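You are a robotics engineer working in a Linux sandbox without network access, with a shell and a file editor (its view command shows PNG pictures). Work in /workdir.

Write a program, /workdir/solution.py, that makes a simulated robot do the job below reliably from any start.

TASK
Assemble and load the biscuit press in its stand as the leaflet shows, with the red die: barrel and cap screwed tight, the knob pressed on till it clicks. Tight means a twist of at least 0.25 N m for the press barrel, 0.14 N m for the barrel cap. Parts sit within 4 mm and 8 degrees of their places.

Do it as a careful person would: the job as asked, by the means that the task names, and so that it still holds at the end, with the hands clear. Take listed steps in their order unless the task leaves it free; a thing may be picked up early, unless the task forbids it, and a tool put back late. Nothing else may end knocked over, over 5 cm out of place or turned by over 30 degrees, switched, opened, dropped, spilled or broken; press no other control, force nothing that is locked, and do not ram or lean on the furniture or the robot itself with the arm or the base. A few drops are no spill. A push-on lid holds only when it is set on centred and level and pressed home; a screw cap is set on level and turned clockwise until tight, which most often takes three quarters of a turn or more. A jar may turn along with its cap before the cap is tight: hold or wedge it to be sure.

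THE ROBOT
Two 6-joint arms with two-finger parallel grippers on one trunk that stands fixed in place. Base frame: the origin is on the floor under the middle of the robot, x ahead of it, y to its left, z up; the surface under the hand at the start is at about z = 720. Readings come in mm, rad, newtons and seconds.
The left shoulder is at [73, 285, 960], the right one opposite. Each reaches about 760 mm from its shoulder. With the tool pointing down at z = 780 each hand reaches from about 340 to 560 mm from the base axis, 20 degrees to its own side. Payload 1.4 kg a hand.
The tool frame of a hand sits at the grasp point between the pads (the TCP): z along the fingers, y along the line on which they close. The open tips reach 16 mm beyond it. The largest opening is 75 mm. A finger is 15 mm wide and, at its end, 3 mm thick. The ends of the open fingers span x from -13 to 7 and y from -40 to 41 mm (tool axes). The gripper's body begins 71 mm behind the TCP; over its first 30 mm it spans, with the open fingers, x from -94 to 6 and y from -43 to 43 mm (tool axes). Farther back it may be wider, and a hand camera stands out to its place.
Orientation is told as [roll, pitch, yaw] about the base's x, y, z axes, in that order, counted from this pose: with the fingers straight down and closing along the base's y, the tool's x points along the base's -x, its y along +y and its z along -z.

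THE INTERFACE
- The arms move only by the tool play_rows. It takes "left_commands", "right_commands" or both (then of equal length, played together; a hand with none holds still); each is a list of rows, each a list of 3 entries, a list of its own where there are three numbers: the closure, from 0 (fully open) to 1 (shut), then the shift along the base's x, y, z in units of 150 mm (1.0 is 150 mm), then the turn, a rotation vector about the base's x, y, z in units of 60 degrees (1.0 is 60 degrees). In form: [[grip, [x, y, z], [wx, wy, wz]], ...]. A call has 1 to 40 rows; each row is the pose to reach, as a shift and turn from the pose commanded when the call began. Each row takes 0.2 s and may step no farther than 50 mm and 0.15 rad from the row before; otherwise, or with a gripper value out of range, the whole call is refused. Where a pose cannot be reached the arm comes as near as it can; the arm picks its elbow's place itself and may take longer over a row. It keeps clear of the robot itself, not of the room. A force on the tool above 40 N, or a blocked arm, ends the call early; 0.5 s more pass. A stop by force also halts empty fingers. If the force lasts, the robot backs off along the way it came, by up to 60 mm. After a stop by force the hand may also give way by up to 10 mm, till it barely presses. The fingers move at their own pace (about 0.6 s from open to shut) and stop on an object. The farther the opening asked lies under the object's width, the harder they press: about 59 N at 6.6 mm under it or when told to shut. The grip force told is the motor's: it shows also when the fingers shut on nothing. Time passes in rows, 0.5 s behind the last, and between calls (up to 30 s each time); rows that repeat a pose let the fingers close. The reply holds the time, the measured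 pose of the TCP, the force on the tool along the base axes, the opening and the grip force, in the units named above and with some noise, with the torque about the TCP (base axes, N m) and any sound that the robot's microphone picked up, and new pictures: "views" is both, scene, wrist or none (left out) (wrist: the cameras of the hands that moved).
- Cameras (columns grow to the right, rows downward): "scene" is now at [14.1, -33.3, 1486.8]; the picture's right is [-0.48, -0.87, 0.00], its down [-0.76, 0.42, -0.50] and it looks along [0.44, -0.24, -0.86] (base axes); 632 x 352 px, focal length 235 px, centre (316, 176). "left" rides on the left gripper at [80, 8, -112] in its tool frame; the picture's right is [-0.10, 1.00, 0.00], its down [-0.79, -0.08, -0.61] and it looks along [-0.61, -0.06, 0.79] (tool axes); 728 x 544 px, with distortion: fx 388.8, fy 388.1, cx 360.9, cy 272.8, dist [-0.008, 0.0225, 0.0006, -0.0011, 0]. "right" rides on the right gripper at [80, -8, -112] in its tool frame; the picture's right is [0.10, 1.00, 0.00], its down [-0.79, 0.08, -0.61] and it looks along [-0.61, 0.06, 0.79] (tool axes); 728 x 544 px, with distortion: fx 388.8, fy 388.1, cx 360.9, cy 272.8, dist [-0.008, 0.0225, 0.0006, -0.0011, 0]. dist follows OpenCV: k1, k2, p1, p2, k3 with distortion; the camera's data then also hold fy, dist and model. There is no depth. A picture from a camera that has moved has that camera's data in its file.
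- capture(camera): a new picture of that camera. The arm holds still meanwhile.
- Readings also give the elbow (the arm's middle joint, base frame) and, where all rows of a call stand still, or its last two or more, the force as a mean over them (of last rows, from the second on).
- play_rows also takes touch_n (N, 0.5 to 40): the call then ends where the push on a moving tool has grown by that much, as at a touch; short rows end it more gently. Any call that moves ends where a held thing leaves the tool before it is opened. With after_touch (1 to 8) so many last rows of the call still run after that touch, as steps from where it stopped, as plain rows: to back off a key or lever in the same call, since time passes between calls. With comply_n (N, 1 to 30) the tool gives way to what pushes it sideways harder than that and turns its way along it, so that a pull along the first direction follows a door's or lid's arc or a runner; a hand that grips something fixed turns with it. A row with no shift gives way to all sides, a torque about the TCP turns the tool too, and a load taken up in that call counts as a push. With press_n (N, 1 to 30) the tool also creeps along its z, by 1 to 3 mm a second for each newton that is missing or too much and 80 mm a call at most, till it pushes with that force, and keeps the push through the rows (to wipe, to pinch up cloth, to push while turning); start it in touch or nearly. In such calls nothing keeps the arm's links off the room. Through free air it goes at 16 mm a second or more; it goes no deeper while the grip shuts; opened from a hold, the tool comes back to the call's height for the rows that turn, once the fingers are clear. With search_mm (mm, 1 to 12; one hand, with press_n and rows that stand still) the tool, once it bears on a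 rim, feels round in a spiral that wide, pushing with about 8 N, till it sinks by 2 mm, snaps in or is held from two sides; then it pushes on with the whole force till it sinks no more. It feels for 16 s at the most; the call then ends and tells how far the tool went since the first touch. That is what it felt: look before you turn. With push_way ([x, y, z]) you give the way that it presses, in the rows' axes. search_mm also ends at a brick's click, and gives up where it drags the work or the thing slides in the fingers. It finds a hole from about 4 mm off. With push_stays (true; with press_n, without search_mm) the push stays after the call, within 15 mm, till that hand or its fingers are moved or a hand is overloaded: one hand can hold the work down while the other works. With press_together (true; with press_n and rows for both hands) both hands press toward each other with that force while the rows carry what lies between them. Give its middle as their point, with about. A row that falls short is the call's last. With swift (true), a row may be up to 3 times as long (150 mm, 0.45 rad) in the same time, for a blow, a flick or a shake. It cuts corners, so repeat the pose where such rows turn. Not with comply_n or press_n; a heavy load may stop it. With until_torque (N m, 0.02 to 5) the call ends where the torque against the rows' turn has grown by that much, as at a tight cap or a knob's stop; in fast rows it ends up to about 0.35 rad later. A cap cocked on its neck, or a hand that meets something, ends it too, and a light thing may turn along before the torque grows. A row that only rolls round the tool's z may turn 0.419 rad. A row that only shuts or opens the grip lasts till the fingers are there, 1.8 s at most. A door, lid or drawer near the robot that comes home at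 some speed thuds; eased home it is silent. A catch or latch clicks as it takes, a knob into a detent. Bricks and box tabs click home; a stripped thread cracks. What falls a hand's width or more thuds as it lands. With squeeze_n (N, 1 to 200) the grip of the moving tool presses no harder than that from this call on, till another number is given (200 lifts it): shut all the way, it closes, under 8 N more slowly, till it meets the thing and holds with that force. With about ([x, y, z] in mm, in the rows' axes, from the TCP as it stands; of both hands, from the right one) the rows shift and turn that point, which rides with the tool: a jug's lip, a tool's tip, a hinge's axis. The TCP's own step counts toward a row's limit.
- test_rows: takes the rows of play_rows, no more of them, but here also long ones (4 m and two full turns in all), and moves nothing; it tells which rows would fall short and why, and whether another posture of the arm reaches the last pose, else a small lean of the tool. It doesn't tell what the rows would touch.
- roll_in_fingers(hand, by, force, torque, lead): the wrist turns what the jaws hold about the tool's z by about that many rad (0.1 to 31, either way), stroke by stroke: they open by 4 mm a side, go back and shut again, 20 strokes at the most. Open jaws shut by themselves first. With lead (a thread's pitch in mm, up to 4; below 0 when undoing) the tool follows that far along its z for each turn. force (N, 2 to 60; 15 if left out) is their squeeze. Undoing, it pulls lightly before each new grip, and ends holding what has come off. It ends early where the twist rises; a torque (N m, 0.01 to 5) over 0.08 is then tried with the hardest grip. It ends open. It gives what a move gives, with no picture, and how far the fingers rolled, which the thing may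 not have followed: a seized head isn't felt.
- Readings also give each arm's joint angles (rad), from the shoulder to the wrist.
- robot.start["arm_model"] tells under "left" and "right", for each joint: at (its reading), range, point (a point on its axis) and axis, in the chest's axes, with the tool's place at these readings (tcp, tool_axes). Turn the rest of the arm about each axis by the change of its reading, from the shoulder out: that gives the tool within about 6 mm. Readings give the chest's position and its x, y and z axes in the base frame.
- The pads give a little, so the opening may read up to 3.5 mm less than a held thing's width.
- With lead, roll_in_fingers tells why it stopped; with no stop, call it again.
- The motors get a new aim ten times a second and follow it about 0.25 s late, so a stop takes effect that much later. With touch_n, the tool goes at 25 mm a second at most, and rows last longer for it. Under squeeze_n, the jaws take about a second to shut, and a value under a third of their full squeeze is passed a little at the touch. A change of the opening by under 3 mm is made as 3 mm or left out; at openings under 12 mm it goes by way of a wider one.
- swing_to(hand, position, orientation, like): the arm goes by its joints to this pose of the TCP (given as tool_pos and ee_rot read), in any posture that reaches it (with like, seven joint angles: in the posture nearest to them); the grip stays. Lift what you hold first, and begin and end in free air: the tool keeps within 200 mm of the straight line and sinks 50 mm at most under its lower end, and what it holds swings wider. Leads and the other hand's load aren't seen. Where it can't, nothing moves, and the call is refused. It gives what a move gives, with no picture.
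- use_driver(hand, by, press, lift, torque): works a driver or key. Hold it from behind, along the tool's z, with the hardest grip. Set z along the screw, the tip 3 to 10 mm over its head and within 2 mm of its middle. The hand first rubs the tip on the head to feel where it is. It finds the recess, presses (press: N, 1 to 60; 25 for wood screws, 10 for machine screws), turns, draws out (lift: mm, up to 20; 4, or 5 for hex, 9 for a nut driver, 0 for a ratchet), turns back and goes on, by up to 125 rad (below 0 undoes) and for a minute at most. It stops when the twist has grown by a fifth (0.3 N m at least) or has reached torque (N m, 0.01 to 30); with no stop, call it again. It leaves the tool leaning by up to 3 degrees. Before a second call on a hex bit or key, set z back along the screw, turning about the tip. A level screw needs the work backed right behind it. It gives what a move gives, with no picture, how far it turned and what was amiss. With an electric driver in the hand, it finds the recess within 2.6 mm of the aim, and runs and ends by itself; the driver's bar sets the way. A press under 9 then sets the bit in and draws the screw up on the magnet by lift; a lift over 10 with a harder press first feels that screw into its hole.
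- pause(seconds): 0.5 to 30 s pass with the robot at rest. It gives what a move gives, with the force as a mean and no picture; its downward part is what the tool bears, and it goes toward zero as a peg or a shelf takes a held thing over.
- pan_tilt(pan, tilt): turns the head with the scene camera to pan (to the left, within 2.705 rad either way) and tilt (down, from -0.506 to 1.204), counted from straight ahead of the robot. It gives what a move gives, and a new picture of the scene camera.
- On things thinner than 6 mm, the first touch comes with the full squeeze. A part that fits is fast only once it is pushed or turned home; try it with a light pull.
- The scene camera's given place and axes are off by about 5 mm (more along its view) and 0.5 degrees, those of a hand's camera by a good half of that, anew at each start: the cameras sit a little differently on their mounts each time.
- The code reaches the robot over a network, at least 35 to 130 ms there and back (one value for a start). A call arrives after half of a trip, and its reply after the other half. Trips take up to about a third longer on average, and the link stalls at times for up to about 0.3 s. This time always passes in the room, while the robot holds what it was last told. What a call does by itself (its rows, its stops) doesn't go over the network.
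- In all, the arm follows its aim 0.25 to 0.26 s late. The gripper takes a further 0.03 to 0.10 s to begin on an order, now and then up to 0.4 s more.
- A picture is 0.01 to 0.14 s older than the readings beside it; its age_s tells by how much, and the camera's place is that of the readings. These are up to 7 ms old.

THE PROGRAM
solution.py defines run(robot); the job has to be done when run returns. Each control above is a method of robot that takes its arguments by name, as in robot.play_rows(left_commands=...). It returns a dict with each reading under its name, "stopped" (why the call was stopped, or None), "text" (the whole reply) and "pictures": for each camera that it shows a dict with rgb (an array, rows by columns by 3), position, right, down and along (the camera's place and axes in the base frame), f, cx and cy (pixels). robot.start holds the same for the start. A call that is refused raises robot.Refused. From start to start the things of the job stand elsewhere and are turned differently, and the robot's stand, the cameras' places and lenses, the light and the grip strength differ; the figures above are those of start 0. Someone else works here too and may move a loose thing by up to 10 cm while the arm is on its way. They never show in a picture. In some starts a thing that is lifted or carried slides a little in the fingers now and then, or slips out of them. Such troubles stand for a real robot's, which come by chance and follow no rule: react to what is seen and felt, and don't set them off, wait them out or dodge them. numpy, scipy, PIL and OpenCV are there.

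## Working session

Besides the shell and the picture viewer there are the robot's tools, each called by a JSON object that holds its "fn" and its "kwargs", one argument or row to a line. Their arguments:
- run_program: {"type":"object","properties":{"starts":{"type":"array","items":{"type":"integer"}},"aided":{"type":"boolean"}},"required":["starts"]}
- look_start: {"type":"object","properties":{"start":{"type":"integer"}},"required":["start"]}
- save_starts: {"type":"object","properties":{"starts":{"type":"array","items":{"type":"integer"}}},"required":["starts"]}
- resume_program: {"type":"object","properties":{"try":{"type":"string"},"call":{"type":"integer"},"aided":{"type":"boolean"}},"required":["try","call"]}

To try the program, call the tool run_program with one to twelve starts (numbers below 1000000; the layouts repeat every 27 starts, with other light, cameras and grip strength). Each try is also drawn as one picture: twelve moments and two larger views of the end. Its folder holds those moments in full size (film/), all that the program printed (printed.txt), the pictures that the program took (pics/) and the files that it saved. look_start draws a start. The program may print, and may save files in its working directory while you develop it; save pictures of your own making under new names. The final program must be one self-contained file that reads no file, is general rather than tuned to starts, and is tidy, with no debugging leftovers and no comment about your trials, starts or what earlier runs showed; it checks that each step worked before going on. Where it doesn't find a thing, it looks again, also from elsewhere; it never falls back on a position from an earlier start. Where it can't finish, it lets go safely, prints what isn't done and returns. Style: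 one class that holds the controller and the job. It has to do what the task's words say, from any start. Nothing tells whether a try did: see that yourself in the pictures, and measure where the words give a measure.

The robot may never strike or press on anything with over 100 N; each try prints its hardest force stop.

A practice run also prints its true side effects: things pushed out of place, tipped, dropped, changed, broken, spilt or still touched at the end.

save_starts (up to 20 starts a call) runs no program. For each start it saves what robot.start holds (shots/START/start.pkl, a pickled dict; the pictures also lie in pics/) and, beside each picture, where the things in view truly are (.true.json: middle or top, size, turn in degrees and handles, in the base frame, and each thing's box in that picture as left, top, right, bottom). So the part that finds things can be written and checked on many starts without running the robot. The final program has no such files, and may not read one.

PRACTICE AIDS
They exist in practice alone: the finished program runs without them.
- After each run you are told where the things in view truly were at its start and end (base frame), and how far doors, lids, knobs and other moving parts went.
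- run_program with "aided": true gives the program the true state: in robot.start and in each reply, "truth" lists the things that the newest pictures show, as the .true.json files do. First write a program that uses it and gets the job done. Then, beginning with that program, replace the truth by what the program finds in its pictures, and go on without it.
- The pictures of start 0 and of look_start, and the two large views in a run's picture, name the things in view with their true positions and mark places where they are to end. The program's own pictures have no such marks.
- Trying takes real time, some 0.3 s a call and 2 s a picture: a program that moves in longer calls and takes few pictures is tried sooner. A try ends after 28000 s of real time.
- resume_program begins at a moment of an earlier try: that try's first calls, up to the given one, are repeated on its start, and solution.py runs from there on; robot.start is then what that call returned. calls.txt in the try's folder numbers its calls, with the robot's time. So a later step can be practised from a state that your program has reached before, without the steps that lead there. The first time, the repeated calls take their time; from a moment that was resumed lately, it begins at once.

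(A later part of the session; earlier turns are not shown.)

```bash
cd /workdir; sed -n 1340,1720p solution.py
```

```text
            if norm(miss * (1, 1, 0.4)) < tolerance:
                return

    def bear(self, hand, goal=None, force=0.0, torque=0.0):
        """Press down (N) and twist clockwise (N m) at the pads, at a pose or wherever they are.

        The soft joints do so when their aim lies beyond them. False if the robot would not take that aim.
        """
        joints = self.joints[hand] if goal is None else self.aim(hand, goal)
        torques = jacobian(hand, joints, carry(forward(hand, joints), PAD[None])[0]) @ np.r_[-force * Z, -torque * Z]
        give = JOINT_GIVE if goal is None else JOINT_GIVE + JOINT_FLEX
        route = [backward(hand, self.command[hand]), joints + self.droop[hand] + torques * give]
        tools = forward(hand, between(route, 4)[[1, 2, 3, 4, 4, 4]])
        feasible = force < 5 or "short" not in self.robot.test_rows(**self.rows(hand, tools))["text"]
        if feasible:
            self.send(hand, tools)
        return feasible

    def plough(self, hand, tool, way, length):
        """Drive the fingertips this far from a pose against a resistance; gives how far they got.

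        Each joint is led by the sum of its lags, which keeps the soft arm on its line.
        """
        lead, done = np.zeros(6), 0.0
        for _ in range(80):
            joints = self.aim(hand, slide(way, done + 8) @ tool)
            self.send(hand, forward(hand, joints + lead)[None])
            lead += 0.6 * (joints - self.joints[hand])
            gone = carry(self.world(hand), TIP[None])[0] - carry(tool, TIP[None])[0]
            done = gone @ way
            if done > length or gone[2] > 5:
                break
        return done

    def grip(self, hand, opening, **options):
        self.opening[hand] = opening
        self.send(hand, self.command[hand][None], **options)

    def park(self, hand):
        if hand != self.bracing and norm((self.world(hand) - parking(hand))[:3, 3]) > 40:
            self.travel(hand, parking(hand))

    # ------------------------------------------------------------ planning

    def seat(self, name, height):
        """An upright pose on the axis of a part's base, once that is in the stand, at this height over its foot."""
        frame, base = self.world("stand"), JOB[name].base
        foot = self.world(base) if self.due(name) else self.seat(base, JOB[base].seat)
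        frame[:3, 3] = carry(foot, height * Z[None])[0]
        return frame

    def collar(self):
        """An upright pose where the plunger's rod leaves the cap."""
        return self.seat("knob", self.height("cap") + 2 * MODELS["cap"].centre[2] - self.height("plunger"))

    def due(self, name):
        """Whether the base of a part is in the stand."""
        return "stand" in (JOB[name].base, self.parents.get(JOB[name].base))

    def pick_costs(self, hand, name, frame, holds, ignore=()):
        """Cost of each of these grasps of a part at this pose, and of its approach."""
        tools, opening = frame @ holds, open_width(name)
        steep = lean(tools @ FINGERS_DOWN) < 80 * DEG
        cost = np.full(steep.shape, np.inf)
        cost[steep] = self.strain(hand, tools[steep], opening, 16, ignore)
        fine = np.isfinite(cost)
        cost[fine] += 0.5 * self.strain(hand, tools[fine] @ slide(Z, -BACK_OFF), opening, 16, ignore)
        overhang = norm((carry(tools, PAD[None]) - carry(frame, MODELS[name].centre[None]))[..., 0, :2], axis=-1)
        return cost + 1.5 * lean(tools @ FINGERS_DOWN) + 3 * abs(tools[..., 2, 1]) + overhang / JOB[name].squeeze

    def seat_costs(self, hand, name, holds, brace=None):
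        """Cost of fitting a part with these tool poses in its frame, while the other hand is parked or braces."""
        part, cost, beside, width = JOB[name], 0.0, None, open_width(name)
        if brace:
            cost, width = brace.cost, part.width + 2 if name == "knob" else width
            beside = self.aim(other_hand(hand), self.collar() @ brace.hold), min(brace.opening, JOB["plunger"].width)
        for height in (part.release + 8, part.entries[0] + HOVER):
            cost = cost + self.strain(hand, self.seat(name, height) @ holds, width, 16, [name], beside) / 2
        # Edge-on, a camera cannot tell where along its view an opening lies, nor face-on how the die leans.
        eyes = (holds @ self.frames[hand, "camera"])[..., :3, 3]
        steepness = eyes[..., 2] / norm(eyes, axis=-1)
        cost = cost + 4 * ramp(steepness, 0.45, 0) + 5 * ramp(steepness, 0.86, 0.95) * (name == "die")
        heading = np.arctan2(*(self.seat(name, 0)[:3, 3] - shoulder(hand))[1::-1])
        return cost + 0.3 * ((self.seat(name, 0) @ holds)[..., :3, 0] @ spin(Z, heading)[:3, 0] + 1)

    def top_costs(self, hand, name, brace):
        """Cost of each grasp from above of a part that is in the press; the knob needs the wrist behind its push."""
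        tilted = 1.5 * abs(TOP_TILTS - 0.15) + 12 * ramp(-TOP_TILTS, 0.1, 0.5) * (name == "knob")
        return self.seat_costs(hand, name, grasps(name)[:len(TOP_TILTS)], brace) + tilted[:, None]

    def finish_costs(self, hand, name):
        """For each grasp: the least cost of fitting the part when it is held so."""
        cost = np.full(grasps(name).shape[:2], np.inf)
        cost[:len(TOP_TILTS)] = np.min([self.top_costs(hand, name, brace) for brace in self.braces(hand, name)], 0)
        if name == "ring":
            return np.minimum(cost, np.roll(cost, len(GRASP_TURNS) // 2, 1))
        return np.broadcast_to(cost.min(1, keepdims=True), cost.shape)

    def free_spots(self, name):
        """Places of the board, in its frame, where a part can be put down between the others."""
        spots = grid(np.arange(-300, 301, 30.0), np.arange(-90, 91, 30.0), [10])
        points = carry(self.world("board"), spots)
        gaps = np.min([distance(MODELS[other], carry(inv(self.world(other)), points))
                       for other in self.things() if other not in (name, "board")]
                      + [norm(points - place, axis=1) - 50 for place in self.blocked], 0)
        order = np.argsort(norm(points[:, :2] - (370, 0.5 * self.world("stand")[1, 3]), axis=1) - 2 * gaps.clip(0, 80))
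        spots, chosen = spots[order][gaps[order] > MODELS[name].size * 0.6 + 22] * (1, 1, 0), []
        while len(spots) and len(chosen) < 14:
            chosen.append(spots[0])
            spots = spots[norm(spots - spots[0], axis=1) > 50]
        return chosen

    def rest_poses(self, name):
        """World poses at which a part can be put down: upright, on its side, upside down; no worse than it is now."""
        shape, spots, now = MODELS[name], self.free_spots(name), upset(self.world(name))
        yaws = (0, 60, 120) if name == "ring" else (0,)
        poses = [pose(spot, Z * yaw * DEG) for spot, yaw in product(spots, yaws)]
        for tilt, turns in ((shape.side, range(0, 360, 45)), (180, yaws))[:now]:
            for spot, turn in product(spots[:5], resting_turns(name, tilt, turns)):
                poses.append(pose(spot - carry(turn, shape.skin)[:, 2].min() * Z) @ turn)
        return [self.world("board") @ frame for frame in poses if not precarious(name, frame)]

    def routes(self, name, finish):
        """Ways to go on with a part in hand, as (places to put it down, costs per hand and grasp)."""
        ways = [(-1, finish)]
        if self.due(name):
            yield [], finish
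        for spot in self.rest_poses(name):
            there = {hand: self.pick_costs(hand, name, spot, grasps(name), [name]) for hand in SIDE}
            sequels = [costs for stage, costs in ways if stage < upset(spot)]
            onward = min((there[hand] + costs[hand]).min() for hand in SIDE for costs in sequels)
            onward += RELAY_COST * (1.6 if upset(spot) else 1)
            if name != "ring":
                there = {hand: cost.min(1, keepdims=True) for hand, cost in there.items()}
            ways.append((upset(spot), {hand: cost + onward for hand, cost in there.items()}))
            yield [spot], ways[-1][1]

    def usual_plans(self, name, frames):
        """Plans with the usual grasps of a part at one of these poses, until no better one can follow."""
        finish = {hand: self.finish_costs(hand, name) for hand in SIDE}
        picks = [(hand, frame, self.pick_costs(hand, name, frame, grasps(name))) for hand in SIDE for frame in frames]
        floor = min(cost.min() for *_, cost in picks) + min(cost.min() for cost in finish.values()) + RELAY_COST
        for spots, onward in self.routes(name, finish):
            plans = [cheapest(hand, frame, grasps(name), cost + onward[hand], spots) for hand, frame, cost in picks]
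            yield from plans
            if min(plan.cost for plan in plans) <= floor:
                return

    def makeshift_plans(self, name, frames):
        """Plans that fetch a part nearer with a grasp that is a little off the usual ones."""
        usual, spots = grasps(name).reshape(-1, 4, 4), self.rest_poses(name)
        for hand, frame, _ in product(SIDE, frames, range(30)):
            offsets = CHANCE.uniform(-1, 1, (5000, 6))
            holds = CHANCE.choice(usual, len(offsets)) @ pose(PAD) @ nudge(offsets * LEEWAY) @ pose(-PAD)
            cost = self.pick_costs(hand, name, frame, holds) + (offsets**2).sum(1) + 2 * RELAY_COST
            yield cheapest(hand, frame, holds, cost, spots)

    def plan(self, name):
        """Choose the hand and the grasp, and where to put the part down if no grasp serves at once."""
        frames = [self.world(name)] + [self.world(name) @ pose(2 * MODELS[name].centre, np.pi * X)] * (name in DROPPED)
        if name != "ring":
            frames = [frame @ spin(Z, np.arctan2(frame[2, 1], frame[2, 0])) for frame in frames]
        for self.slack in (0.0, 4.0):
            best = min(self.usual_plans(name, frames), key=lambda plan: plan.cost, default=Record(cost=np.inf))
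            if np.isfinite(best.cost):
                break
        if best.cost > AWKWARD + TURNOVER_COST * (upset(self.world(name)) == 2):
            best = min(best, *self.makeshift_plans(name, frames), key=lambda plan: plan.cost)
        return best

    def plan_stroke(self, name):
        """The hand, and its poses in the frame of a screwed part, for the best clockwise stroke."""
        holds = spin(Z, -STROKE_STEP * np.arange(72)) @ grasps(name)[:len(TOP_TILTS), :1]
        options = []
        for hand in SIDE:
            cost = sum(self.strain(hand, self.seat(name, height) @ holds, open_width(name), 16, [name]) / 2
                       for height in (JOB[name].seat, JOB[name].rest + 10))
            gain = 4.5 - cost - 2.5 * abs(TOP_TILTS - 0.15)[:, None]
            totals = np.cumsum([np.roll(gain, -i, 1) for i in range(40)], 0)
            count, row, first = np.unravel_index(totals.argmax(), totals.shape)
            options.append((totals.max(), hand, np.roll(holds[row], -first, 0)[:count + 1]))
        _, hand, stroke = max(options, key=lambda option: option[0])
        if len(stroke) < 4:
            raise RuntimeError(f"there is no room to turn the {name}")
        return hand, stroke

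    def plan_shift(self, name):
        """The hand and the grasp that slide the plunger by this part, and the other hand's brace."""
        options = [(self.top_costs(hand, name, brace), hand, brace)
                   for hand in SIDE for brace in self.braces(hand, name)]
        cost, hand, brace = min(options, key=lambda option: option[0].min())
        if not np.isfinite(cost.min()):
            raise RuntimeError("the plunger is out of reach")
        return hand, grasps(name)[np.unravel_index(cost.argmin(), cost.shape)], brace

    def plan_push(self, wanted):
        """The hand, the way and the pose just before the stand's base that push it about in the wanted direction."""
        headings, tilts, rolls = grid(GRASP_TURNS, np.array([10, 15, 20, 30]) * DEG, GRASP_TURNS).T
        leaning = spin(Z, headings) @ spin(Y, -tilts) @ spin(Z, rolls) @ FINGERS_DOWN @ pose(-TIP)
        stand, options = self.world("stand"), []
        for axis, hand in product(stand[:3, :2].T, SIDE):
            way = axis * np.sign(axis @ wanted) + wanted
            way /= norm(way)
            edge = 1 / (abs(way @ stand[:3, :2]) / STAND_HALF).max()
            tools = pose(stand[:3, 3] + 8 * Z - (edge + RUN_UP) * way) @ leaning[leaning[:, :3, 2] @ way > 0.1]
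            stages = (slide(Z, BACK_OFF), []), (pose(), ["stand"]), (slide(way, LONGEST_PUSH), ["stand", *JOB])
            cost = sum(self.strain(hand, shift @ tools, 0, 16, ignore) for shift, ignore in stages)
            cost += 3 * abs(tools[:, 2, 0]) - 2 * tools[:, :3, 2] @ way - 20 * way @ wanted
            options.append((cost.min(), hand, way, tools[cost.argmin()]))
        cost, *plan = min(options, key=lambda option: option[0])
        if not np.isfinite(cost):
            raise RuntimeError("the stand cannot be moved")
        return plan

    def braces(self, hand, name):
        """The other hand's best ways to lie on the cap from the side, for the steps that need it.

        Its shut fingertips hold the press down while the plunger is raised; for the knob it pinches the rod.
        """
        if name not in ("plunger", "knob") or self.parents.get("cap") != "stand" or self.clicked:
            return [None]
        short, opening, force = (0, open_width("plunger"), 1.5) if name == "knob" else (22, 0, 6.0)
        tilted, other = spin(Y, -BRACE_TILTS) @ FINGERS_DOWN @ pose(-BRACE_PAD), other_hand(hand)
        drops = -carry(tilted, np.insert(TIP_CORNERS + PAD[::2], 1, 0, 1))[..., 2].min(1)
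        holds = (spin(Z, GRASP_TURNS) @ (pose(np.outer(drops, Z) - short * X) @ tilted)[:, None]).reshape(-1, 4, 4)
        tools = self.collar() @ holds
        cost = sum(self.strain(other, tools @ slide(Z, -back), opening, 16, JOB) for back in (0, BACK_OFF))
        cost += 0.4 * abs(backward(other, tools)[:, 4]) + 8 * (lean(holds) - np.pi / 2)
        # A hand that presses hard is aimed well below the knob and back toward its own shoulder.
        outward = (self.collar()[:3, 3] - shoulder(hand))[:2]
        cost += 3 * ramp(tools[:, :2, 2] @ outward / norm(outward), 0.2, 0.8)
        return [Record(cost=cost[i], hold=holds[i], opening=opening, force=force) for i in np.argsort(cost)[:8]]

    # ------------------------------------------------------------ handling

    def confirm(self, view, name, doubt):
        """Whether the newest picture shows a thing where it is believed to be, or within this further doubt."""
        if name in view.seen and not shows(view, name):
            self.loosen(name, doubt)
            if not self.measure(view, name) or not shows(view, name):
                self.loosen(name, -doubt)
        return shows(view, name)

    def inspect(self, hand, name):
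        """Take a picture and measure how a part lies in the fingers."""
        self.loosen(name, grip_doubt(self.frames[name], 1.0, 2.0))
        view = self.look(hand)
        self.confirm(view, name, grip_doubt(self.frames[name], 5, 12))
        return view

    def pick(self, name, plan):
        """Take a part as planned; False if it turns out to be elsewhere or is missed."""
        hand, part = plan.hand, JOB[name]
        grasp = inv(self.world(name)) @ plan.frame @ plan.grasp
        self.park(other_hand(hand))
        self.opening[hand] = open_width(name)
        planned = self.world(name) @ grasp
        self.travel(hand, planned @ slide(Z, -BACK_OFF))
        for back in (22, 0):
            view = self.look(hand)
            if not shows(view, name):
                self.tried.append(planned)
                self.disbelieve(name)
                return False
            goal = self.world(name) @ grasp
            if self.mistaken(view, name) or pose_gap(planned, goal) > 14:
                self.lift(hand, HOVER)
                return False
            self.tried += [goal] * (back > 0)
            self.glide(hand, goal @ slide(Z, -back), 12, touch_n=15)
        self.look(hand)
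        goal = self.world(name) @ grasp
        self.settle(hand, goal, PAD, 1.2, 3)
        if not self.clasp(hand, name, part.squeeze):
            self.let_go(hand, name)
            return False
        self.take(hand, name, inv(self.world(hand)) @ goal @ inv(plan.grasp))
        return True

    def clasp(self, hand, name, squeeze):
        """Shut the fingers; tells whether they have met something as wide as the part."""
        self.grip(hand, 0, squeeze_n=squeeze)
        width = self.note(self.robot.pause(seconds=0.5))[hand + "_gripper_width"]
        return JOB[name].width - 8 < width < JOB[name].width + 6

    def take(self, hand, name, frame):
        """Note a part as gripped at this pose in the tool, and lift it clear; the pads may have squared it."""
        height = HOVER if self.parents[name] == "board" else JOB[name].entries[0] + 10 - self.height(name)
        axis = frame[:3, 2] * (1, 0, 1) / norm(frame[::2, 2])
        square = pose(PAD) @ pose(turn=np.cross(frame[:3, 2], axis)) @ pose(-PAD) @ frame
        square[1, 3] = 0
        askew = twist(inv(square) @ frame)
        self.origin, self.setbacks = self.world(hand) @ frame, 0
        self.believe(name, square, grip_doubt(square, 1.2, 2.0) + np.outer(askew, askew), hand)
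        self.lift(hand, height)
        self.inspect(hand, name)

    def release(self, hand, name):
        """Stop pushing and open the fingers."""
        self.droop[hand] = np.zeros(6)
        self.glide(hand, self.world(hand))
        self.grip(hand, open_width(name))

    def let_go(self, hand, name, parent="board"):
        """Leave a part where it is and draw the hand away."""
        if self.held(hand):
            self.attach(name, parent, spread(1.5, 1.5))
        self.release(hand, name)
        self.lift(hand, BACK_OFF)

    def choose_spot(self, hand, name, wanted):
        """Where to put a held part down: at one of the wanted poses, else at a free one, else where it lay.

        The part leans a little if the hand has no room otherwise.
        """
        turns = spin(Z, np.arange(-4, 5) * 3 * DEG if name == "ring" else np.arange(72) * 5 * DEG)
        choices = filter(None, (wanted, self.rest_poses(name), [self.origin]))
        for spots, tilt in product(choices, np.array([0, 8, -8, 16, -16]) * DEG):
            flat = np.vstack([spot @ turns for spot in spots])
            leaning = flat @ spin(self.frames[name][1, :3], tilt)
            lowest = carry(np.array([flat, leaning]), MODELS[name].skin)[..., 2].min(-1)
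            options = slide(Z, lowest[0] - lowest[1]) @ leaning
            tools = options @ inv(self.frames[name])
            cost = sum(self.strain(hand, slide(Z, height) @ tools, open_width(name), 16, [name]) for height in (4, 25))
            if np.isfinite(cost.min()):
                return options[(cost + 3 * abs(tools[:, 2, 1])).argmin()]
        raise RuntimeError(f"there is no room to put the {name} down")

    def set_down(self, hand, name, wanted=()):
        """Put a held part down; it stays in the hand if something is in the way."""
        spot = self.choose_spot(hand, name, wanted)
        self.travel(hand, slide(Z, 20) @ spot @ inv(self.frames[name]))
        self.inspect(hand, name)
        self.settle(hand, slide(Z, 5) @ spot @ inv(self.frames[name]), self.frames[name][:3, 3], 1.5, 3)
        self.glide(hand, slide(Z, -3) @ spot @ inv(self.frames[name]), 3)
        centre, place = carry(np.array([self.world(name), spot]), MODELS[name].centre[None])[:, 0]
        if centre[2] > place[2] + 5.5:
            self.blocked.append(place)
            self.lift(hand, BACK_OFF)
            raise InterruptedError(f"the {name} did not come to rest")
        self.let_go(hand, name)
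        self.loosen(name, self.resting_doubt(name, self.frames[name], 2, 3))
        self.look(hand)

    def fetch(self, name):
        """Take a part, and put it down again if the plan says so; one that seems out of reach is sought anew."""
        plan = self.plan(name)
        if np.isfinite(plan.cost):
            if self.pick(name, plan) and plan.spots:
                self.set_down(plan.hand, name, plan.spots)
        elif self.doubted(name, self.frames[name]):
            raise RuntimeError(f"the {name} is out of reach")
        else:
            self.disbelieve(name)

    # ------------------------------------------------------------ fitting

    def height(self, name):
        """Height of a part's foot over the foot of its base."""
        return self.world(name)[2, 3] - self.world(JOB[name].base)[2, 3]

    def off_centre(self, name):
        """The level way from the axis of a part's base to the part's foot."""
        return (self.world(name) - self.seat(name, 0))[:3, 3] * (1, 1, 0)

    def aligned(self, name, height, turn):
        """The tool pose that holds a part upright over its base."""
        return self.seat(name, height) @ spin(Z, turn) @ inv(self.frames[name])

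    def in_place(self, name):
        """Whether a part lies centred, level and deep enough in the press."""
        if self.parents[name] != "stand" or name == "knob" and not self.clicked:
            return False
        height = self.height(name)
        centre = carry(inv(self.seat(name, height)) @ self.world(name), MODELS[name].centre[None])[0]
        return name == "dough" or (norm(centre[:2]) < 3.5 and lean(self.world(name)) < 6 * DEG
                                   and height < JOB[name].rest + 3)

    def expect_stand(self, view):
        """A picture must show the press. If little of it fits, the arm is doubted too; if nothing does, it is lost."""
        press = [name for name in view.seen if "stand" in (name, self.parents.get(name))]
```

```bash
cd /workdir; sed -n 1720,2110p solution.py
```

```text
        press = [name for name in view.seen if "stand" in (name, self.parents.get(name))]
        self.confirm(view, "stand", spread((3, 3, 0), (0, 0, 3)))
        if 2 * sum(shows(view, name) for name in press) < len(press):
            for j in range(6):
                self.loosen((view.camera[0], j), 0.3 * LINK_DOUBT[j])
            self.loosen("stand", spread((3, 3, 0), (0, 0, 1)))
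            for name in sorted(press, key=lambda name: shows(view, name)):
                self.measure(view, name)
            if not any(shows(view, name) for name in press):
                self.lost.add("stand")
                raise InterruptedError("the stand has moved")

    def enter(self, hand, name, turn, entry):
        """Centre a part just over an opening and let it in, lifting it again while it meets the rim."""
        depth, trim = min(5, entry - self.release_height(name) + 1), np.zeros(3)
        for count, offset in enumerate(PECKS):
            if name == "die" and self.release_height(name) > DIE_DEPTH:
                break
            self.settle(hand, pose(offset) @ self.aligned(name, entry + 4, turn), self.frames[name][:3, 3], 0.6)
            goal = pose(offset + trim) @ self.aligned(name, entry - depth, turn)
            self.glide(hand, goal, 2)
            if name in ("plunger", "knob"):
                self.bear(hand, goal, 3.0)
            trim -= 0.6 * (self.off_centre(name) - offset)
            if count % 2 and JOB[name].base in ("stand", "ring"):       # higher up, it would tip the press
                self.rub(hand, name, goal, entry - 0.45 * depth)
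            # The die cannot be held deep enough for its height alone to tell that it is in.
            if self.height(name) < entry - 0.45 * depth and (name != "die" or norm(self.off_centre(name)) < DIE_PLAY):
                return True
            self.glide(hand, self.aligned(name, entry + 4, turn), 3)
            self.inspect(hand, name)
        return False

    def rub(self, hand, name, goal, height):
        """Take a part that rests on a rim round a tool pose, turning it to and fro, till it sinks below a height."""
        turns = np.outer(np.sin(np.arange(24) * np.pi / 3), Z) * DEG
        circle = np.pad(np.c_[rings((1, 0), count=24), turns], ((1, 1), (0, 0)))
        for radius in RUBS:
            if self.height(name) >= height:
                self.steer(hand, goal @ self.frames[name] @ nudge(radius * circle) @ inv(self.frames[name]))

    def release_height(self, name):
        """How deep a held part is lowered; one that is left to drop goes as deep as the fingertips allow."""
        part = JOB[name]
        if name not in DROPPED:
            return part.release
        tips = np.insert(TIP_CORNERS + PAD[::2], 1, 0, 1)
        return part.release + part.tip - carry(inv(self.frames[name]), tips)[:, 2].min()

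    def insert(self, hand, name):
        """Put a held part into the press; False if it has to be put down and taken anew."""
        part = JOB[name]
        turns = np.array([0, np.pi]) if name == "ring" else GRASP_TURNS
        holds = spin(Z, turns) @ inv(self.frames[name])
        brace, cost = min(((brace, self.seat_costs(hand, name, holds, brace)) for brace in self.braces(hand, name)),
                          key=lambda pair: pair[1].min())
        if not np.isfinite(cost.min()) or self.setbacks > 1:
            return False
        if brace:
            self.brace(other_hand(hand), brace)
            if not self.clasp(self.bracing, "plunger", 60):
                return False
        turn = turns[cost.argmin()]
        self.travel(hand, self.aligned(name, part.entries[0] + HOVER, turn))
        above = self.inspect(hand, name)
        self.expect_stand(above)
        self.settle(hand, self.aligned(name, part.entries[0] + 7, turn), self.frames[name][:3, 3], 1.0, 2)
        fitted = ((shows(self.inspect(hand, name), name) or shows(above, name))
                  and all(self.enter(hand, name, turn, entry) for entry in part.entries)
                  and self.send_home(hand, name, self.aligned(name, self.release_height(name), turn)))
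        if not fitted:
            self.glide(hand, self.aligned(name, part.entries[0] + HOVER, turn))
            return False
        self.let_go(hand, name, "stand")
        self.check_seat(hand, name, part.rest, turn)
        return True

    def send_home(self, hand, name, goal):
        """Lower a part that has entered to where it is let go; False if the knob does not click."""
        if name == "knob":
            return self.click_on(hand)
        if name == "plunger":
            self.shove(hand, goal)
        else:
            self.glide(hand, goal, 3)
        if name == "ring":
            self.rub(hand, name, goal, JOB[name].rest + 4)
        return True

    def shove(self, hand, goal):
        """Move the tool up or down to a pose against the plunger's friction."""
        way = np.sign((self.world(hand) - goal)[2, 3])
        self.glide(hand, goal, 3)
        for force in np.arange(1.5, 11, 1.5):
            if way * (self.world(hand) - goal)[2, 3] > 1.3:
                self.bear(hand, goal, way * force)

    def click_on(self, hand):
        """Press the knob ever harder until it clicks, then lower the plunger with it; False if it does not."""
        self.sounds.clear()
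        with suppress(InterruptedError):
            for force in np.arange(4, 38, 2.5):
                if self.sounds or not self.bear(hand, None, force):
                    break
        self.clicked = any(word in str(self.sounds) for word in ("click", "snap"))
        self.bear(hand)
        if self.clicked:
            self.believe("knob", self.frames["plunger"] @ slide(Z, JOB["knob"].seat), spread(0.5, 0.5), "stand")
            self.unbrace()
            self.slide_plunger(hand)
        else:
            self.tried += [self.world(hand), self.world(self.bracing)]
        return self.clicked

    def brace(self, hand, brace):
        """Lay the fingers on the cap from the side."""
        self.park(other_hand(hand))
        self.opening[hand] = brace.opening
        self.travel(hand, slide(Z, 10) @ self.collar() @ brace.hold @ slide(Z, -BACK_OFF))
        self.bracing = hand
        for back in (35, 0):
            self.loosen("plunger", spread(0.3, 0.3))
            self.expect_stand(self.look(hand))
            goal = slide(Z, 8) @ self.collar() @ brace.hold @ slide(Z, -back)
            self.glide(hand, goal, 10)
            self.settle(hand, goal, BRACE_PAD, 1.5, 2)
        self.look(hand)
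        self.settle(hand, slide(Z, 4) @ self.collar() @ brace.hold, BRACE_PAD, 0.7)
        self.bear(hand, self.collar() @ brace.hold, brace.force)

    def unbrace(self):
        """Take away the hand that lies on the cap, if one does."""
        hand, self.bracing = self.bracing, None
        if hand:
            self.release(hand, "knob")
            self.glide(hand, slide(Z, 8) @ self.world(hand) @ slide(Z, -BACK_OFF))
            self.park(hand)

    def plunger_offset(self):
        """How far the plunger has to rise: clear of the dough for the knob, and back once that is on."""
        self.clicked &= self.parents["knob"] == "stand"
        if self.clicked:
            self.believe("plunger", self.frames["knob"] @ slide(Z, -JOB["knob"].seat), spread(0.3, 0.3), "stand")
        return (JOB["plunger"].seat if self.clicked else RAISED) - self.height("plunger")

    def slide_plunger(self, hand):
        """Move the gripped plunger by its offset."""
        start = self.world(hand)
        self.shove(hand, slide(Z, self.plunger_offset()) @ start)
        self.frames["plunger"] = slide(Z, (self.world(hand) - start)[2, 3]) @ self.frames["plunger"]

    def shift_plunger(self):
        """Take the plunger by its rod, or by the knob, and slide it to where it has to be."""
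        name = "knob" if self.clicked else "plunger"
        hand, hold, brace = self.plan_shift(name)
        if brace:
            self.brace(other_hand(hand), brace)
        self.hover(hand, name, hold)
        self.expect_stand(self.look(hand))
        if self.reach_down(hand, name, hold, 40):
            self.slide_plunger(hand)
        self.let_go(hand, name)
        self.unbrace()
        self.check_seat(hand, name, JOB[name].seat if self.clicked else self.height(name))

    def check_seat(self, hand, name, height, turn=0.0):
        """Look for a part that has been let go in the press; it counts as lost unless it shows there."""
        self.loosen("stand", spread((0.5, 0.5, 0), (0, 0, 0.5)))
        for roll in (None, 0.6, -0.6):
            expected = inv(self.world("stand")) @ self.seat(name, height) @ spin(Z, turn)
            self.believe(name, expected, spread((0.6, 0.6, 5 if name == "plunger" else 1.5), (0.5, 0.5, 1)), "stand")
            view = self.look(hand) if roll is None else self.look_at(hand, self.world(name)[:3, 3], 260, roll)
            if view and (self.loaded(view) if name == "dough" else self.confirm(view, name, spread((1.5, 1.5, 6), 6))):
                return True
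        self.lost.add(name)
        return False

    def loaded(self, view):
        """Whether the mouth of the barrel shows the colour of the dough."""
        mouth = carry(self.relative(view.camera, "barrel")[0], rings((6, 100), (13, 100)))
        return sample(view.tints["yellow"] * view.free, project(view, mouth)[None]).mean() > 100

    def hover(self, hand, name, hold):
        """Bring an open hand over a part in the press."""
        self.park(other_hand(hand))
        self.opening[hand] = open_width(name)
        self.travel(hand, self.seat(name, self.height(name) + HOVER) @ hold)

    def reach_down(self, hand, name, hold, squeeze):
        """Grip a part that is in the press."""
        goal = self.seat(name, self.height(name)) @ hold
        self.glide(hand, goal, 6)
        self.settle(hand, goal, PAD, 0.8, 3)
        return self.clasp(hand, name, squeeze)

    def screw(self, name):
        """Turn a part down its thread, stroke by stroke; True once it is tight at the bottom."""
        part, (hand, stroke) = JOB[name], self.plan_stroke(name)
        # The motors measure a twist well only while the wrist is not bent sideways.
        straight = stroke[abs(self.aim(hand, self.seat(name, part.seat) @ stroke[:-3])[:, 4]).argmin()]
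        self.hover(hand, name, stroke[0])
        snug = False
        for _ in range(int(8 * 2 * np.pi / STROKE_STEP / len(stroke))):
            self.expect_stand(self.look(hand))
            axis, hold = self.seat(name, self.height(name)), straight if snug else stroke[0]
            if not self.reach_down(hand, name, hold, 60 if snug else 9):
                break
            stopped = self.tighten(hand, name) if snug else self.wind(hand, axis, stroke)
            turned = bearing(inv(axis) @ self.world(hand) @ inv(hold))
            self.frames[name] = self.frames[name] @ slide(Z, -PITCH * turned / (2 * np.pi))
            self.loosen(name, spread((0.1, 0.1, 0.5), 0.1))
            self.loosen("stand", spread((0.5, 0.5, 0), (0, 0, 1)))
            self.release(hand, name)
            if snug and stopped:
                self.lift(hand, BACK_OFF)
                self.check_seat(hand, name, self.height(name))
                return self.in_place(name) and self.height(name) < (part.rest + part.seat) / 2
            snug = not snug and (stopped or self.height(name) < part.seat + 0.5)
            back = bearing(inv(axis) @ self.world(hand) @ inv(stroke[0])) - snug * bearing(straight @ inv(stroke[0]))
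            turns = spin(Z, np.linspace(-back, 0, 12))
            self.follow(hand, self.aim(hand, axis @ turns @ (straight if snug else stroke[0])), 0.8)
        self.let_go(hand, name)
        return False

    def wind(self, hand, axis, stroke):
        """Take a lightly gripped part through one stroke; True if it resists on the way."""
        angles = np.arange(2 * len(stroke) - 1) * STROKE_STEP / 2
        sink = np.minimum(3, angles / DEG) + PITCH * angles / (2 * np.pi)
        tools = axis @ slide(Z, -sink) @ spin(Z, -angles) @ stroke[0]
        return bool(self.steer(hand, tools, until_torque=0.2)["stopped"])

    def tighten(self, hand, name):
        """Twist a part ever harder while pressing the stand down; True once it stands a surely tight twist."""
        start, wanted = self.world(hand), TIGHT[name] + TWIST_MARGIN
        torque, turned, twists = wanted, 0.0, [0.0]
        for _ in range(14):
            if not self.bear(hand, None, 12.0, torque):
                self.bear(hand, None, 4.0, torque)
            twists.append(self.reply[hand + "_moment"][2])
            before, turned = turned, bearing(self.world(hand) @ inv(start))
            if turned - before < 0.6 * DEG and np.mean(twists[-2:]) > wanted:
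                self.twists[name] = np.mean(twists[-2:])
                return True
            if turned > 15 * DEG:
                break
            torque = min(torque + np.clip(wanted + 0.08 - twists[-1], 0, 0.15), 2.5 * wanted)
        return False

    def push_stand(self, shift):
        """Push the stand at its base by about this shift; the board slides along."""
        hand, way, tool = self.plan_push(shift / norm(shift))
        grasp = inv(self.world("stand")) @ tool
        self.park(other_hand(hand))
        self.opening[hand] = 0
        self.travel(hand, slide(Z, BACK_OFF) @ tool)
        self.expect_stand(self.look(hand))
        tool = self.world("stand") @ grasp
        self.glide(hand, tool, 8, touch_n=15)
        self.settle(hand, tool, TIP, 1.5, 2)
        self.lost.add("stand")
        pushed = max(self.plough(hand, tool, way, RUN_UP + min(shift @ way, LONGEST_PUSH)) - RUN_UP - 4, 0)
        self.glide(hand, slide(way, pushed - RUN_UP) @ tool, 6)
        self.lift(hand, BACK_OFF)
        self.lost.discard("stand")
        self.frames["board"] = slide(way, pushed) @ self.frames["board"]
        self.loosen("board", spread((6, 6, 0), (0, 0, 2.5)))
        self.loosen("stand", spread((2, 2, 0), (0, 0, 2)))
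        self.opening[hand] = 75
        for roll in (0.6, -0.6):
            if view := self.look_at(hand, self.world("stand")[:3, 3], 330, roll):
                self.expect_stand(view)

    def bring_stand_near(self):
        """Push the stand toward the farther shoulder unless both hands reach it; True if they do."""
        place = self.world("stand")[:3, 3]
        gap = max(((shoulder(hand) - place) * (1, 1, 0) for hand in SIDE), key=norm)
        if norm(gap) < BRACE_REACH:
            return True
        self.home = self.home or Record(stand=place, board=self.world("board"))
        self.push_stand(gap * (1 - (BRACE_REACH - 35) / norm(gap)))
        return False

    def put_stand_back(self):
        """Push the stand toward where it stood, aiming half a jump short; True once it is there."""
        self.refresh("stand")
        gap = (self.home.stand - self.world("stand")[:3, 3]) * (1, 1, 0)
        if norm(gap) < JUMP:
            return True
        self.push_stand(gap * (1 - JUMP / 2 / norm(gap)))
        return False

    # ------------------------------------------------------------ the job

    def recover(self, trouble):
        """After a stop: free the hands, and count what has left the fingers as lost."""
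        print(f"Recovering from a stop: {trouble}.")
        self.note(self.robot.pause(seconds=1.5))
        self.unbrace()
        for hand in list(self.adrift):
            load = self.held(hand)
            if load and ("left the tool" in trouble or self.reply[hand + "_gripper_width"] < JOB[load].width - 8):
                self.attach(load, "board", spread(1, 1))
                self.lost.add(load)
            if not self.held(hand):
                self.grip(hand, max(self.opening[hand], min(75, self.reply[hand + "_gripper_width"] + 25)))
            self.lift(hand, BACK_OFF)

    def secure(self, name):
        """Stand a part up that any jolt could set rolling off the board; True once it is safe."""
        self.refresh("stand", name)
        if self.parents[name] in SIDE:
            self.set_down(self.parents[name], name)
        elif precarious(name, self.frames[name]):
            self.fetch(name)
        else:
            return True
        return False

    def advance(self, name):
        """Take the next step that brings a part to its place; True once it is there and fast."""
        self.refresh("stand", JOB[name].base, name)
        hand = self.parents[name]
        if name == "knob" and hand == "board" and not self.bring_stand_near():
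            return False
        if hand in SIDE:
            fitted = self.insert(hand, name)
            self.unbrace()
            if not fitted:
                self.set_down(hand, name)
                self.lost |= {"plunger"} if name == "knob" else set()
        elif name == "knob" and abs(self.plunger_offset()) > 3:
            self.shift_plunger()
        elif self.in_place(name):
            return name not in TIGHT or self.screw(name)
        else:
            self.fetch(name)
        return False

    def persist(self, step, *args):
        """Repeat a step until it reports success, recovering from stops on the way."""
        trouble = None
        for _ in range(ATTEMPTS):
            try:
                if trouble:
                    self.recover(trouble)
                trouble = None
                if step(*args):
                    return
            except InterruptedError as stop:
                trouble = str(stop)
        raise RuntimeError(trouble or "it failed at every attempt")

    def withdraw(self):
        """Put down what the hands still hold, let go of the press and take the hands away."""
        self.unbrace()
        for hand in SIDE:
            if load := self.held(hand):
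                self.set_down(hand, load)
            elif self.opening[hand] == 0:
                self.grip(hand, 75)
                self.lift(hand, BACK_OFF)
            self.park(hand)
        return True

    def run(self):
        """Do the job; whatever goes wrong, end with the hands clear and say what is left."""
        to_do = list(JOB)
        try:
            self.persist(self.survey)
            self.persist(self.secure, "barrel")
            while to_do:
                self.persist(self.advance, to_do[0])
                to_do.pop(0)
            if self.home:
                self.persist(self.put_stand_back)
            twists = ", ".join(f"the {name} stood {torque:.2f} N m" for name, torque in self.twists.items())
            print(f"The press is assembled and loaded: {twists}, and the knob clicked.")
        except Exception as trouble:
            undone = f"fitting the {', '.join(to_do)}" if to_do else "putting the stand back"
            print(f"Not done: {undone} ({trouble}).")
        try:
            self.persist(self.withdraw)
        except Exception as trouble:
            print(f"The hands could not be taken clear ({trouble}).")


def run(robot):
    BiscuitPress(robot).run()
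```

```bash
cd /workdir; cat dev/rl.py; cat dev/t_refind.py; cat dev/t_find.py; cat dev/build.py; ls; ls runs 2>/dev/null | tail
```

```text
"load harness logs"
import sys,pickle,glob,time,copy;sys.path.insert(0,'/workdir/dev')
from main import *
from PIL import Image
from truths import truth
from sheet import sheet
np.set_printoptions(precision=1,suppress=True,linewidth=220)
TN={'stand':'press stand','ring':'winged nose ring','die':'flower die','green die':'clover die','yellow die':'ring die','barrel':'press barrel','dough':'dough log','plunger':'plunger','cap':'barrel cap','knob':'plunger knob','board':'white prep board'}
def dirs(n,s='*'): return sorted(glob.glob(f'/workdir/runs/{int(n):03d}_start{s}'),key=lambda d:int(d.split('start')[-1]))
class Run:
    def __init__(s,d,start=None):
        if start is not None: d=dirs(d,start)[0]
        s.d=d;s.start=int(d.split('start')[-1].split('_')[0]);s.calls,s.snaps=pickle.load(open(d+'/log.pkl','rb'))
        s.files=sorted((f for f in glob.glob(d+'/pics/*.png') if not f.split('/')[-1].startswith('000')),key=lambda f:int(f.split('/')[-1].split('_')[0]))
        s.pn={};k=0
        for i,c in enumerate(s.calls):
            for cam in (c[2]['pictures'] if i else ()): s.pn[i,cam]=s.files[k];assert s.files[k].endswith(cam+'.png');k+=1
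    def pic(s,n,cam): return {**s.calls[n][2]['pictures'][cam],'rgb':np.array(Image.open(s.pn[n,cam]).convert('RGB'))}
    def bot(s,n,kind='study'):
        k,n,a,st=[x for x in s.snaps if x[0]==kind and x[1]==n][0];b=BiscuitPress.__new__(BiscuitPress);b.__dict__.update(copy.deepcopy(st));b.reply=s.calls[n][2];b.views=[];b.__dict__.setdefault('phantoms',{n:[] for n in MODELS});return b,a
    def looks(s): return [(x[1],x[2][0]) for x in s.snaps if x[0]=='study']
    def restudy(s,n):
        b,(h,f)=s.bot(n);v=b.study(h,s.pic(n,h),f);return b,v
def overlay(b,v,rgb,names=None,crop=None):
    im=(255*(rgb/255.)**0.8).astype(np.uint8);eye=b.world('board')@v.eye
    for n in names or b.things():
        p,_=sight(v,MODELS[n],inv(eye)@b.world(n),b.occluders(v.camera,n));r=v.seen.get(n)
        for u in project(v,carry(inv(eye)@b.world(n),p))[::1]: cv2.circle(im,tuple((u*16).round().astype(int)),10,(0,220,0) if r is None or r.good else (255,0,255),-1,cv2.LINE_AA,4)
    return np.ascontiguousarray(im[::-1,::-1])
def show(run,ns,cols=2,over=True,scale=1.0):
    ims=[]
    for n in ns:
        b,(h,eye)=run.bot(n,'studied');b0,v=run.restudy(n);v.eye=eye;rgb=run.pic(n,h)['rgb']
        ims.append(overlay(b,v,rgb) if over else np.ascontiguousarray(rgb[::-1,::-1]))
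    sheet(ims,cols,'/tmp/s.png',scale,ns)
def terr(b,s,n):
    T=truth(s%27);B=T['white prep board'];Bp=pose([*B['centre'][:2],730],Z*B['yaw']*DEG)
    f=inv(b.world('board'))@b.world(n);sk=carry(f,MODELS[n].skin);c=carry(f,MODELS[n].centre[None])[0]
    return c-carry(inv(Bp),np.array([T[TN[n]]['centre']]))[0],lean(f)/DEG-T[TN[n]]['tilt']
from rl import *
def refind(rn,st,lo,hi,name,needed=0.45):
    r=Run(rn,st);L=[(n,h) for n,h in r.looks() if lo<n<=hi];views=[]
    for n,h in L:
        b,v=r.restudy(n);views.append(v)
    b.lost.add(name);b.phantoms[name]=[];t=time.time();V=BiscuitPress.verify;sc=[];b.verify=lambda *a:(sc.append(V(b,*a)),sc[-1])[1]
    ok=b.find(name,views,needed)
    T=[t for c in r.calls[lo:hi+1] for t in c[2].get('truth',[]) if t['name']==TN[name]][-1]
    sc.sort(key=lambda x:-x[0]);B=b.world('board')
    print(st,len(views),ok,'%.0fs'%(time.time()-t),T['centre'],T['yaw'],T['tilt'])
    for s,f in sc[:4]: print('    %.2f'%s,carry(B@f,MODELS[name].centre[None])[0],'lean %.0f'%(lean(f)/DEG),'axis %.0f'%np.degrees(np.arctan2(*(B@f)[1::-1,2])),'wing %.0f'%np.degrees(np.arcsin(f[2,0])),flush=True)
from rl import *
import os
for d in [d for n in sys.argv[1].split(',') for d in dirs(n)]:
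    if len(sys.argv)>2 and d.split('start')[-1] not in sys.argv[2].split(',') or not os.path.exists(d+'/log.pkl'): continue
    r=Run(d);L=r.looks()[:10];b,_=r.bot(L[0][0]);b.lost=set();b.sounds=[];b.__dict__.setdefault('blocked',[]);views=[];prev=L[0][0]
    for n,h in L:
        for i in range(prev,n+1): b.note(r.calls[i][2])
        prev=n;views.append(b.study(h,r.pic(n,h),r.bot(n)[1][1]))
    out=[];t=time.time();V=BiscuitPress.verify
    for name in MODELS:
        if name in b.frames: continue
        sc=[];b.verify=lambda *a:(sc.append(V(b,*a)),sc[-1])[1]
        ok=b.find(name,views)
        sc=[b.likeliest(name,[x]) for x in sc if x[0]>0]
        sc.sort(key=lambda x:-x[0]);c=lambda f:carry(f,MODELS[name].centre[None])[0]
        second=next((x[0] for x in sc if norm(c(x[1])-c(sc[0][1]))>20),0)
        e=terr(b,r.start,name) if ok else None
        out.append('%s %.2f/%.2f'%(name.replace(' die','')[:3],sc[0][0] if sc else 0,second)+(' MISSING' if not ok else ' BAD %s %.0f'%e if norm(e[0])>5 or abs(e[1])>6 else ''))
    print(d.split('/')[-1],'%.0fs'%(time.time()-t),' | '.join(out),flush=True)
import glob,sys,os,pickle,base64,zlib
src=''.join(open(f).read() for f in sorted(glob.glob('/workdir/dev/src/[0-9]*.py')))
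open('/workdir/dev/main.py','w').write(src)
args=[a for a in sys.argv[1:] if ':' not in a];res=[a for a in sys.argv[1:] if ':' in a]
if args:
    if args[0]!='final': src+='\n\n'+open('/workdir/dev/harness.py').read()+'\n'+''.join(open('/workdir/dev/'+a+'.py').read() for a in args if a!='dev')
    if res:  # RUN:START:CALL -> state at an 'advance' snapshot
        run,start,call=map(int,res[0].split(':'));d=glob.glob('/workdir/runs/%03d_start%d*'%(run,start))[0]
        calls,snaps=pickle.load(open(d+'/log.pkl','rb'));k,n,a,st=[x for x in snaps if x[0] in('advance','mark') and x[1]==call][-1]
        src+='\nRESUME=%r\n'%base64.b64encode(zlib.compress(pickle.dumps((calls[0][2],n,a,st))));print('resume',d,n,a)
    open('/workdir/solution.py','w').write(src)
__pycache__
dev
out.txt
pics
runs
shots
solution.py
start0
052_start144
052_start160
053_start124
053_start139
053_start27
053_start43
053_start66
053_start67
053_start70
053_start76
```

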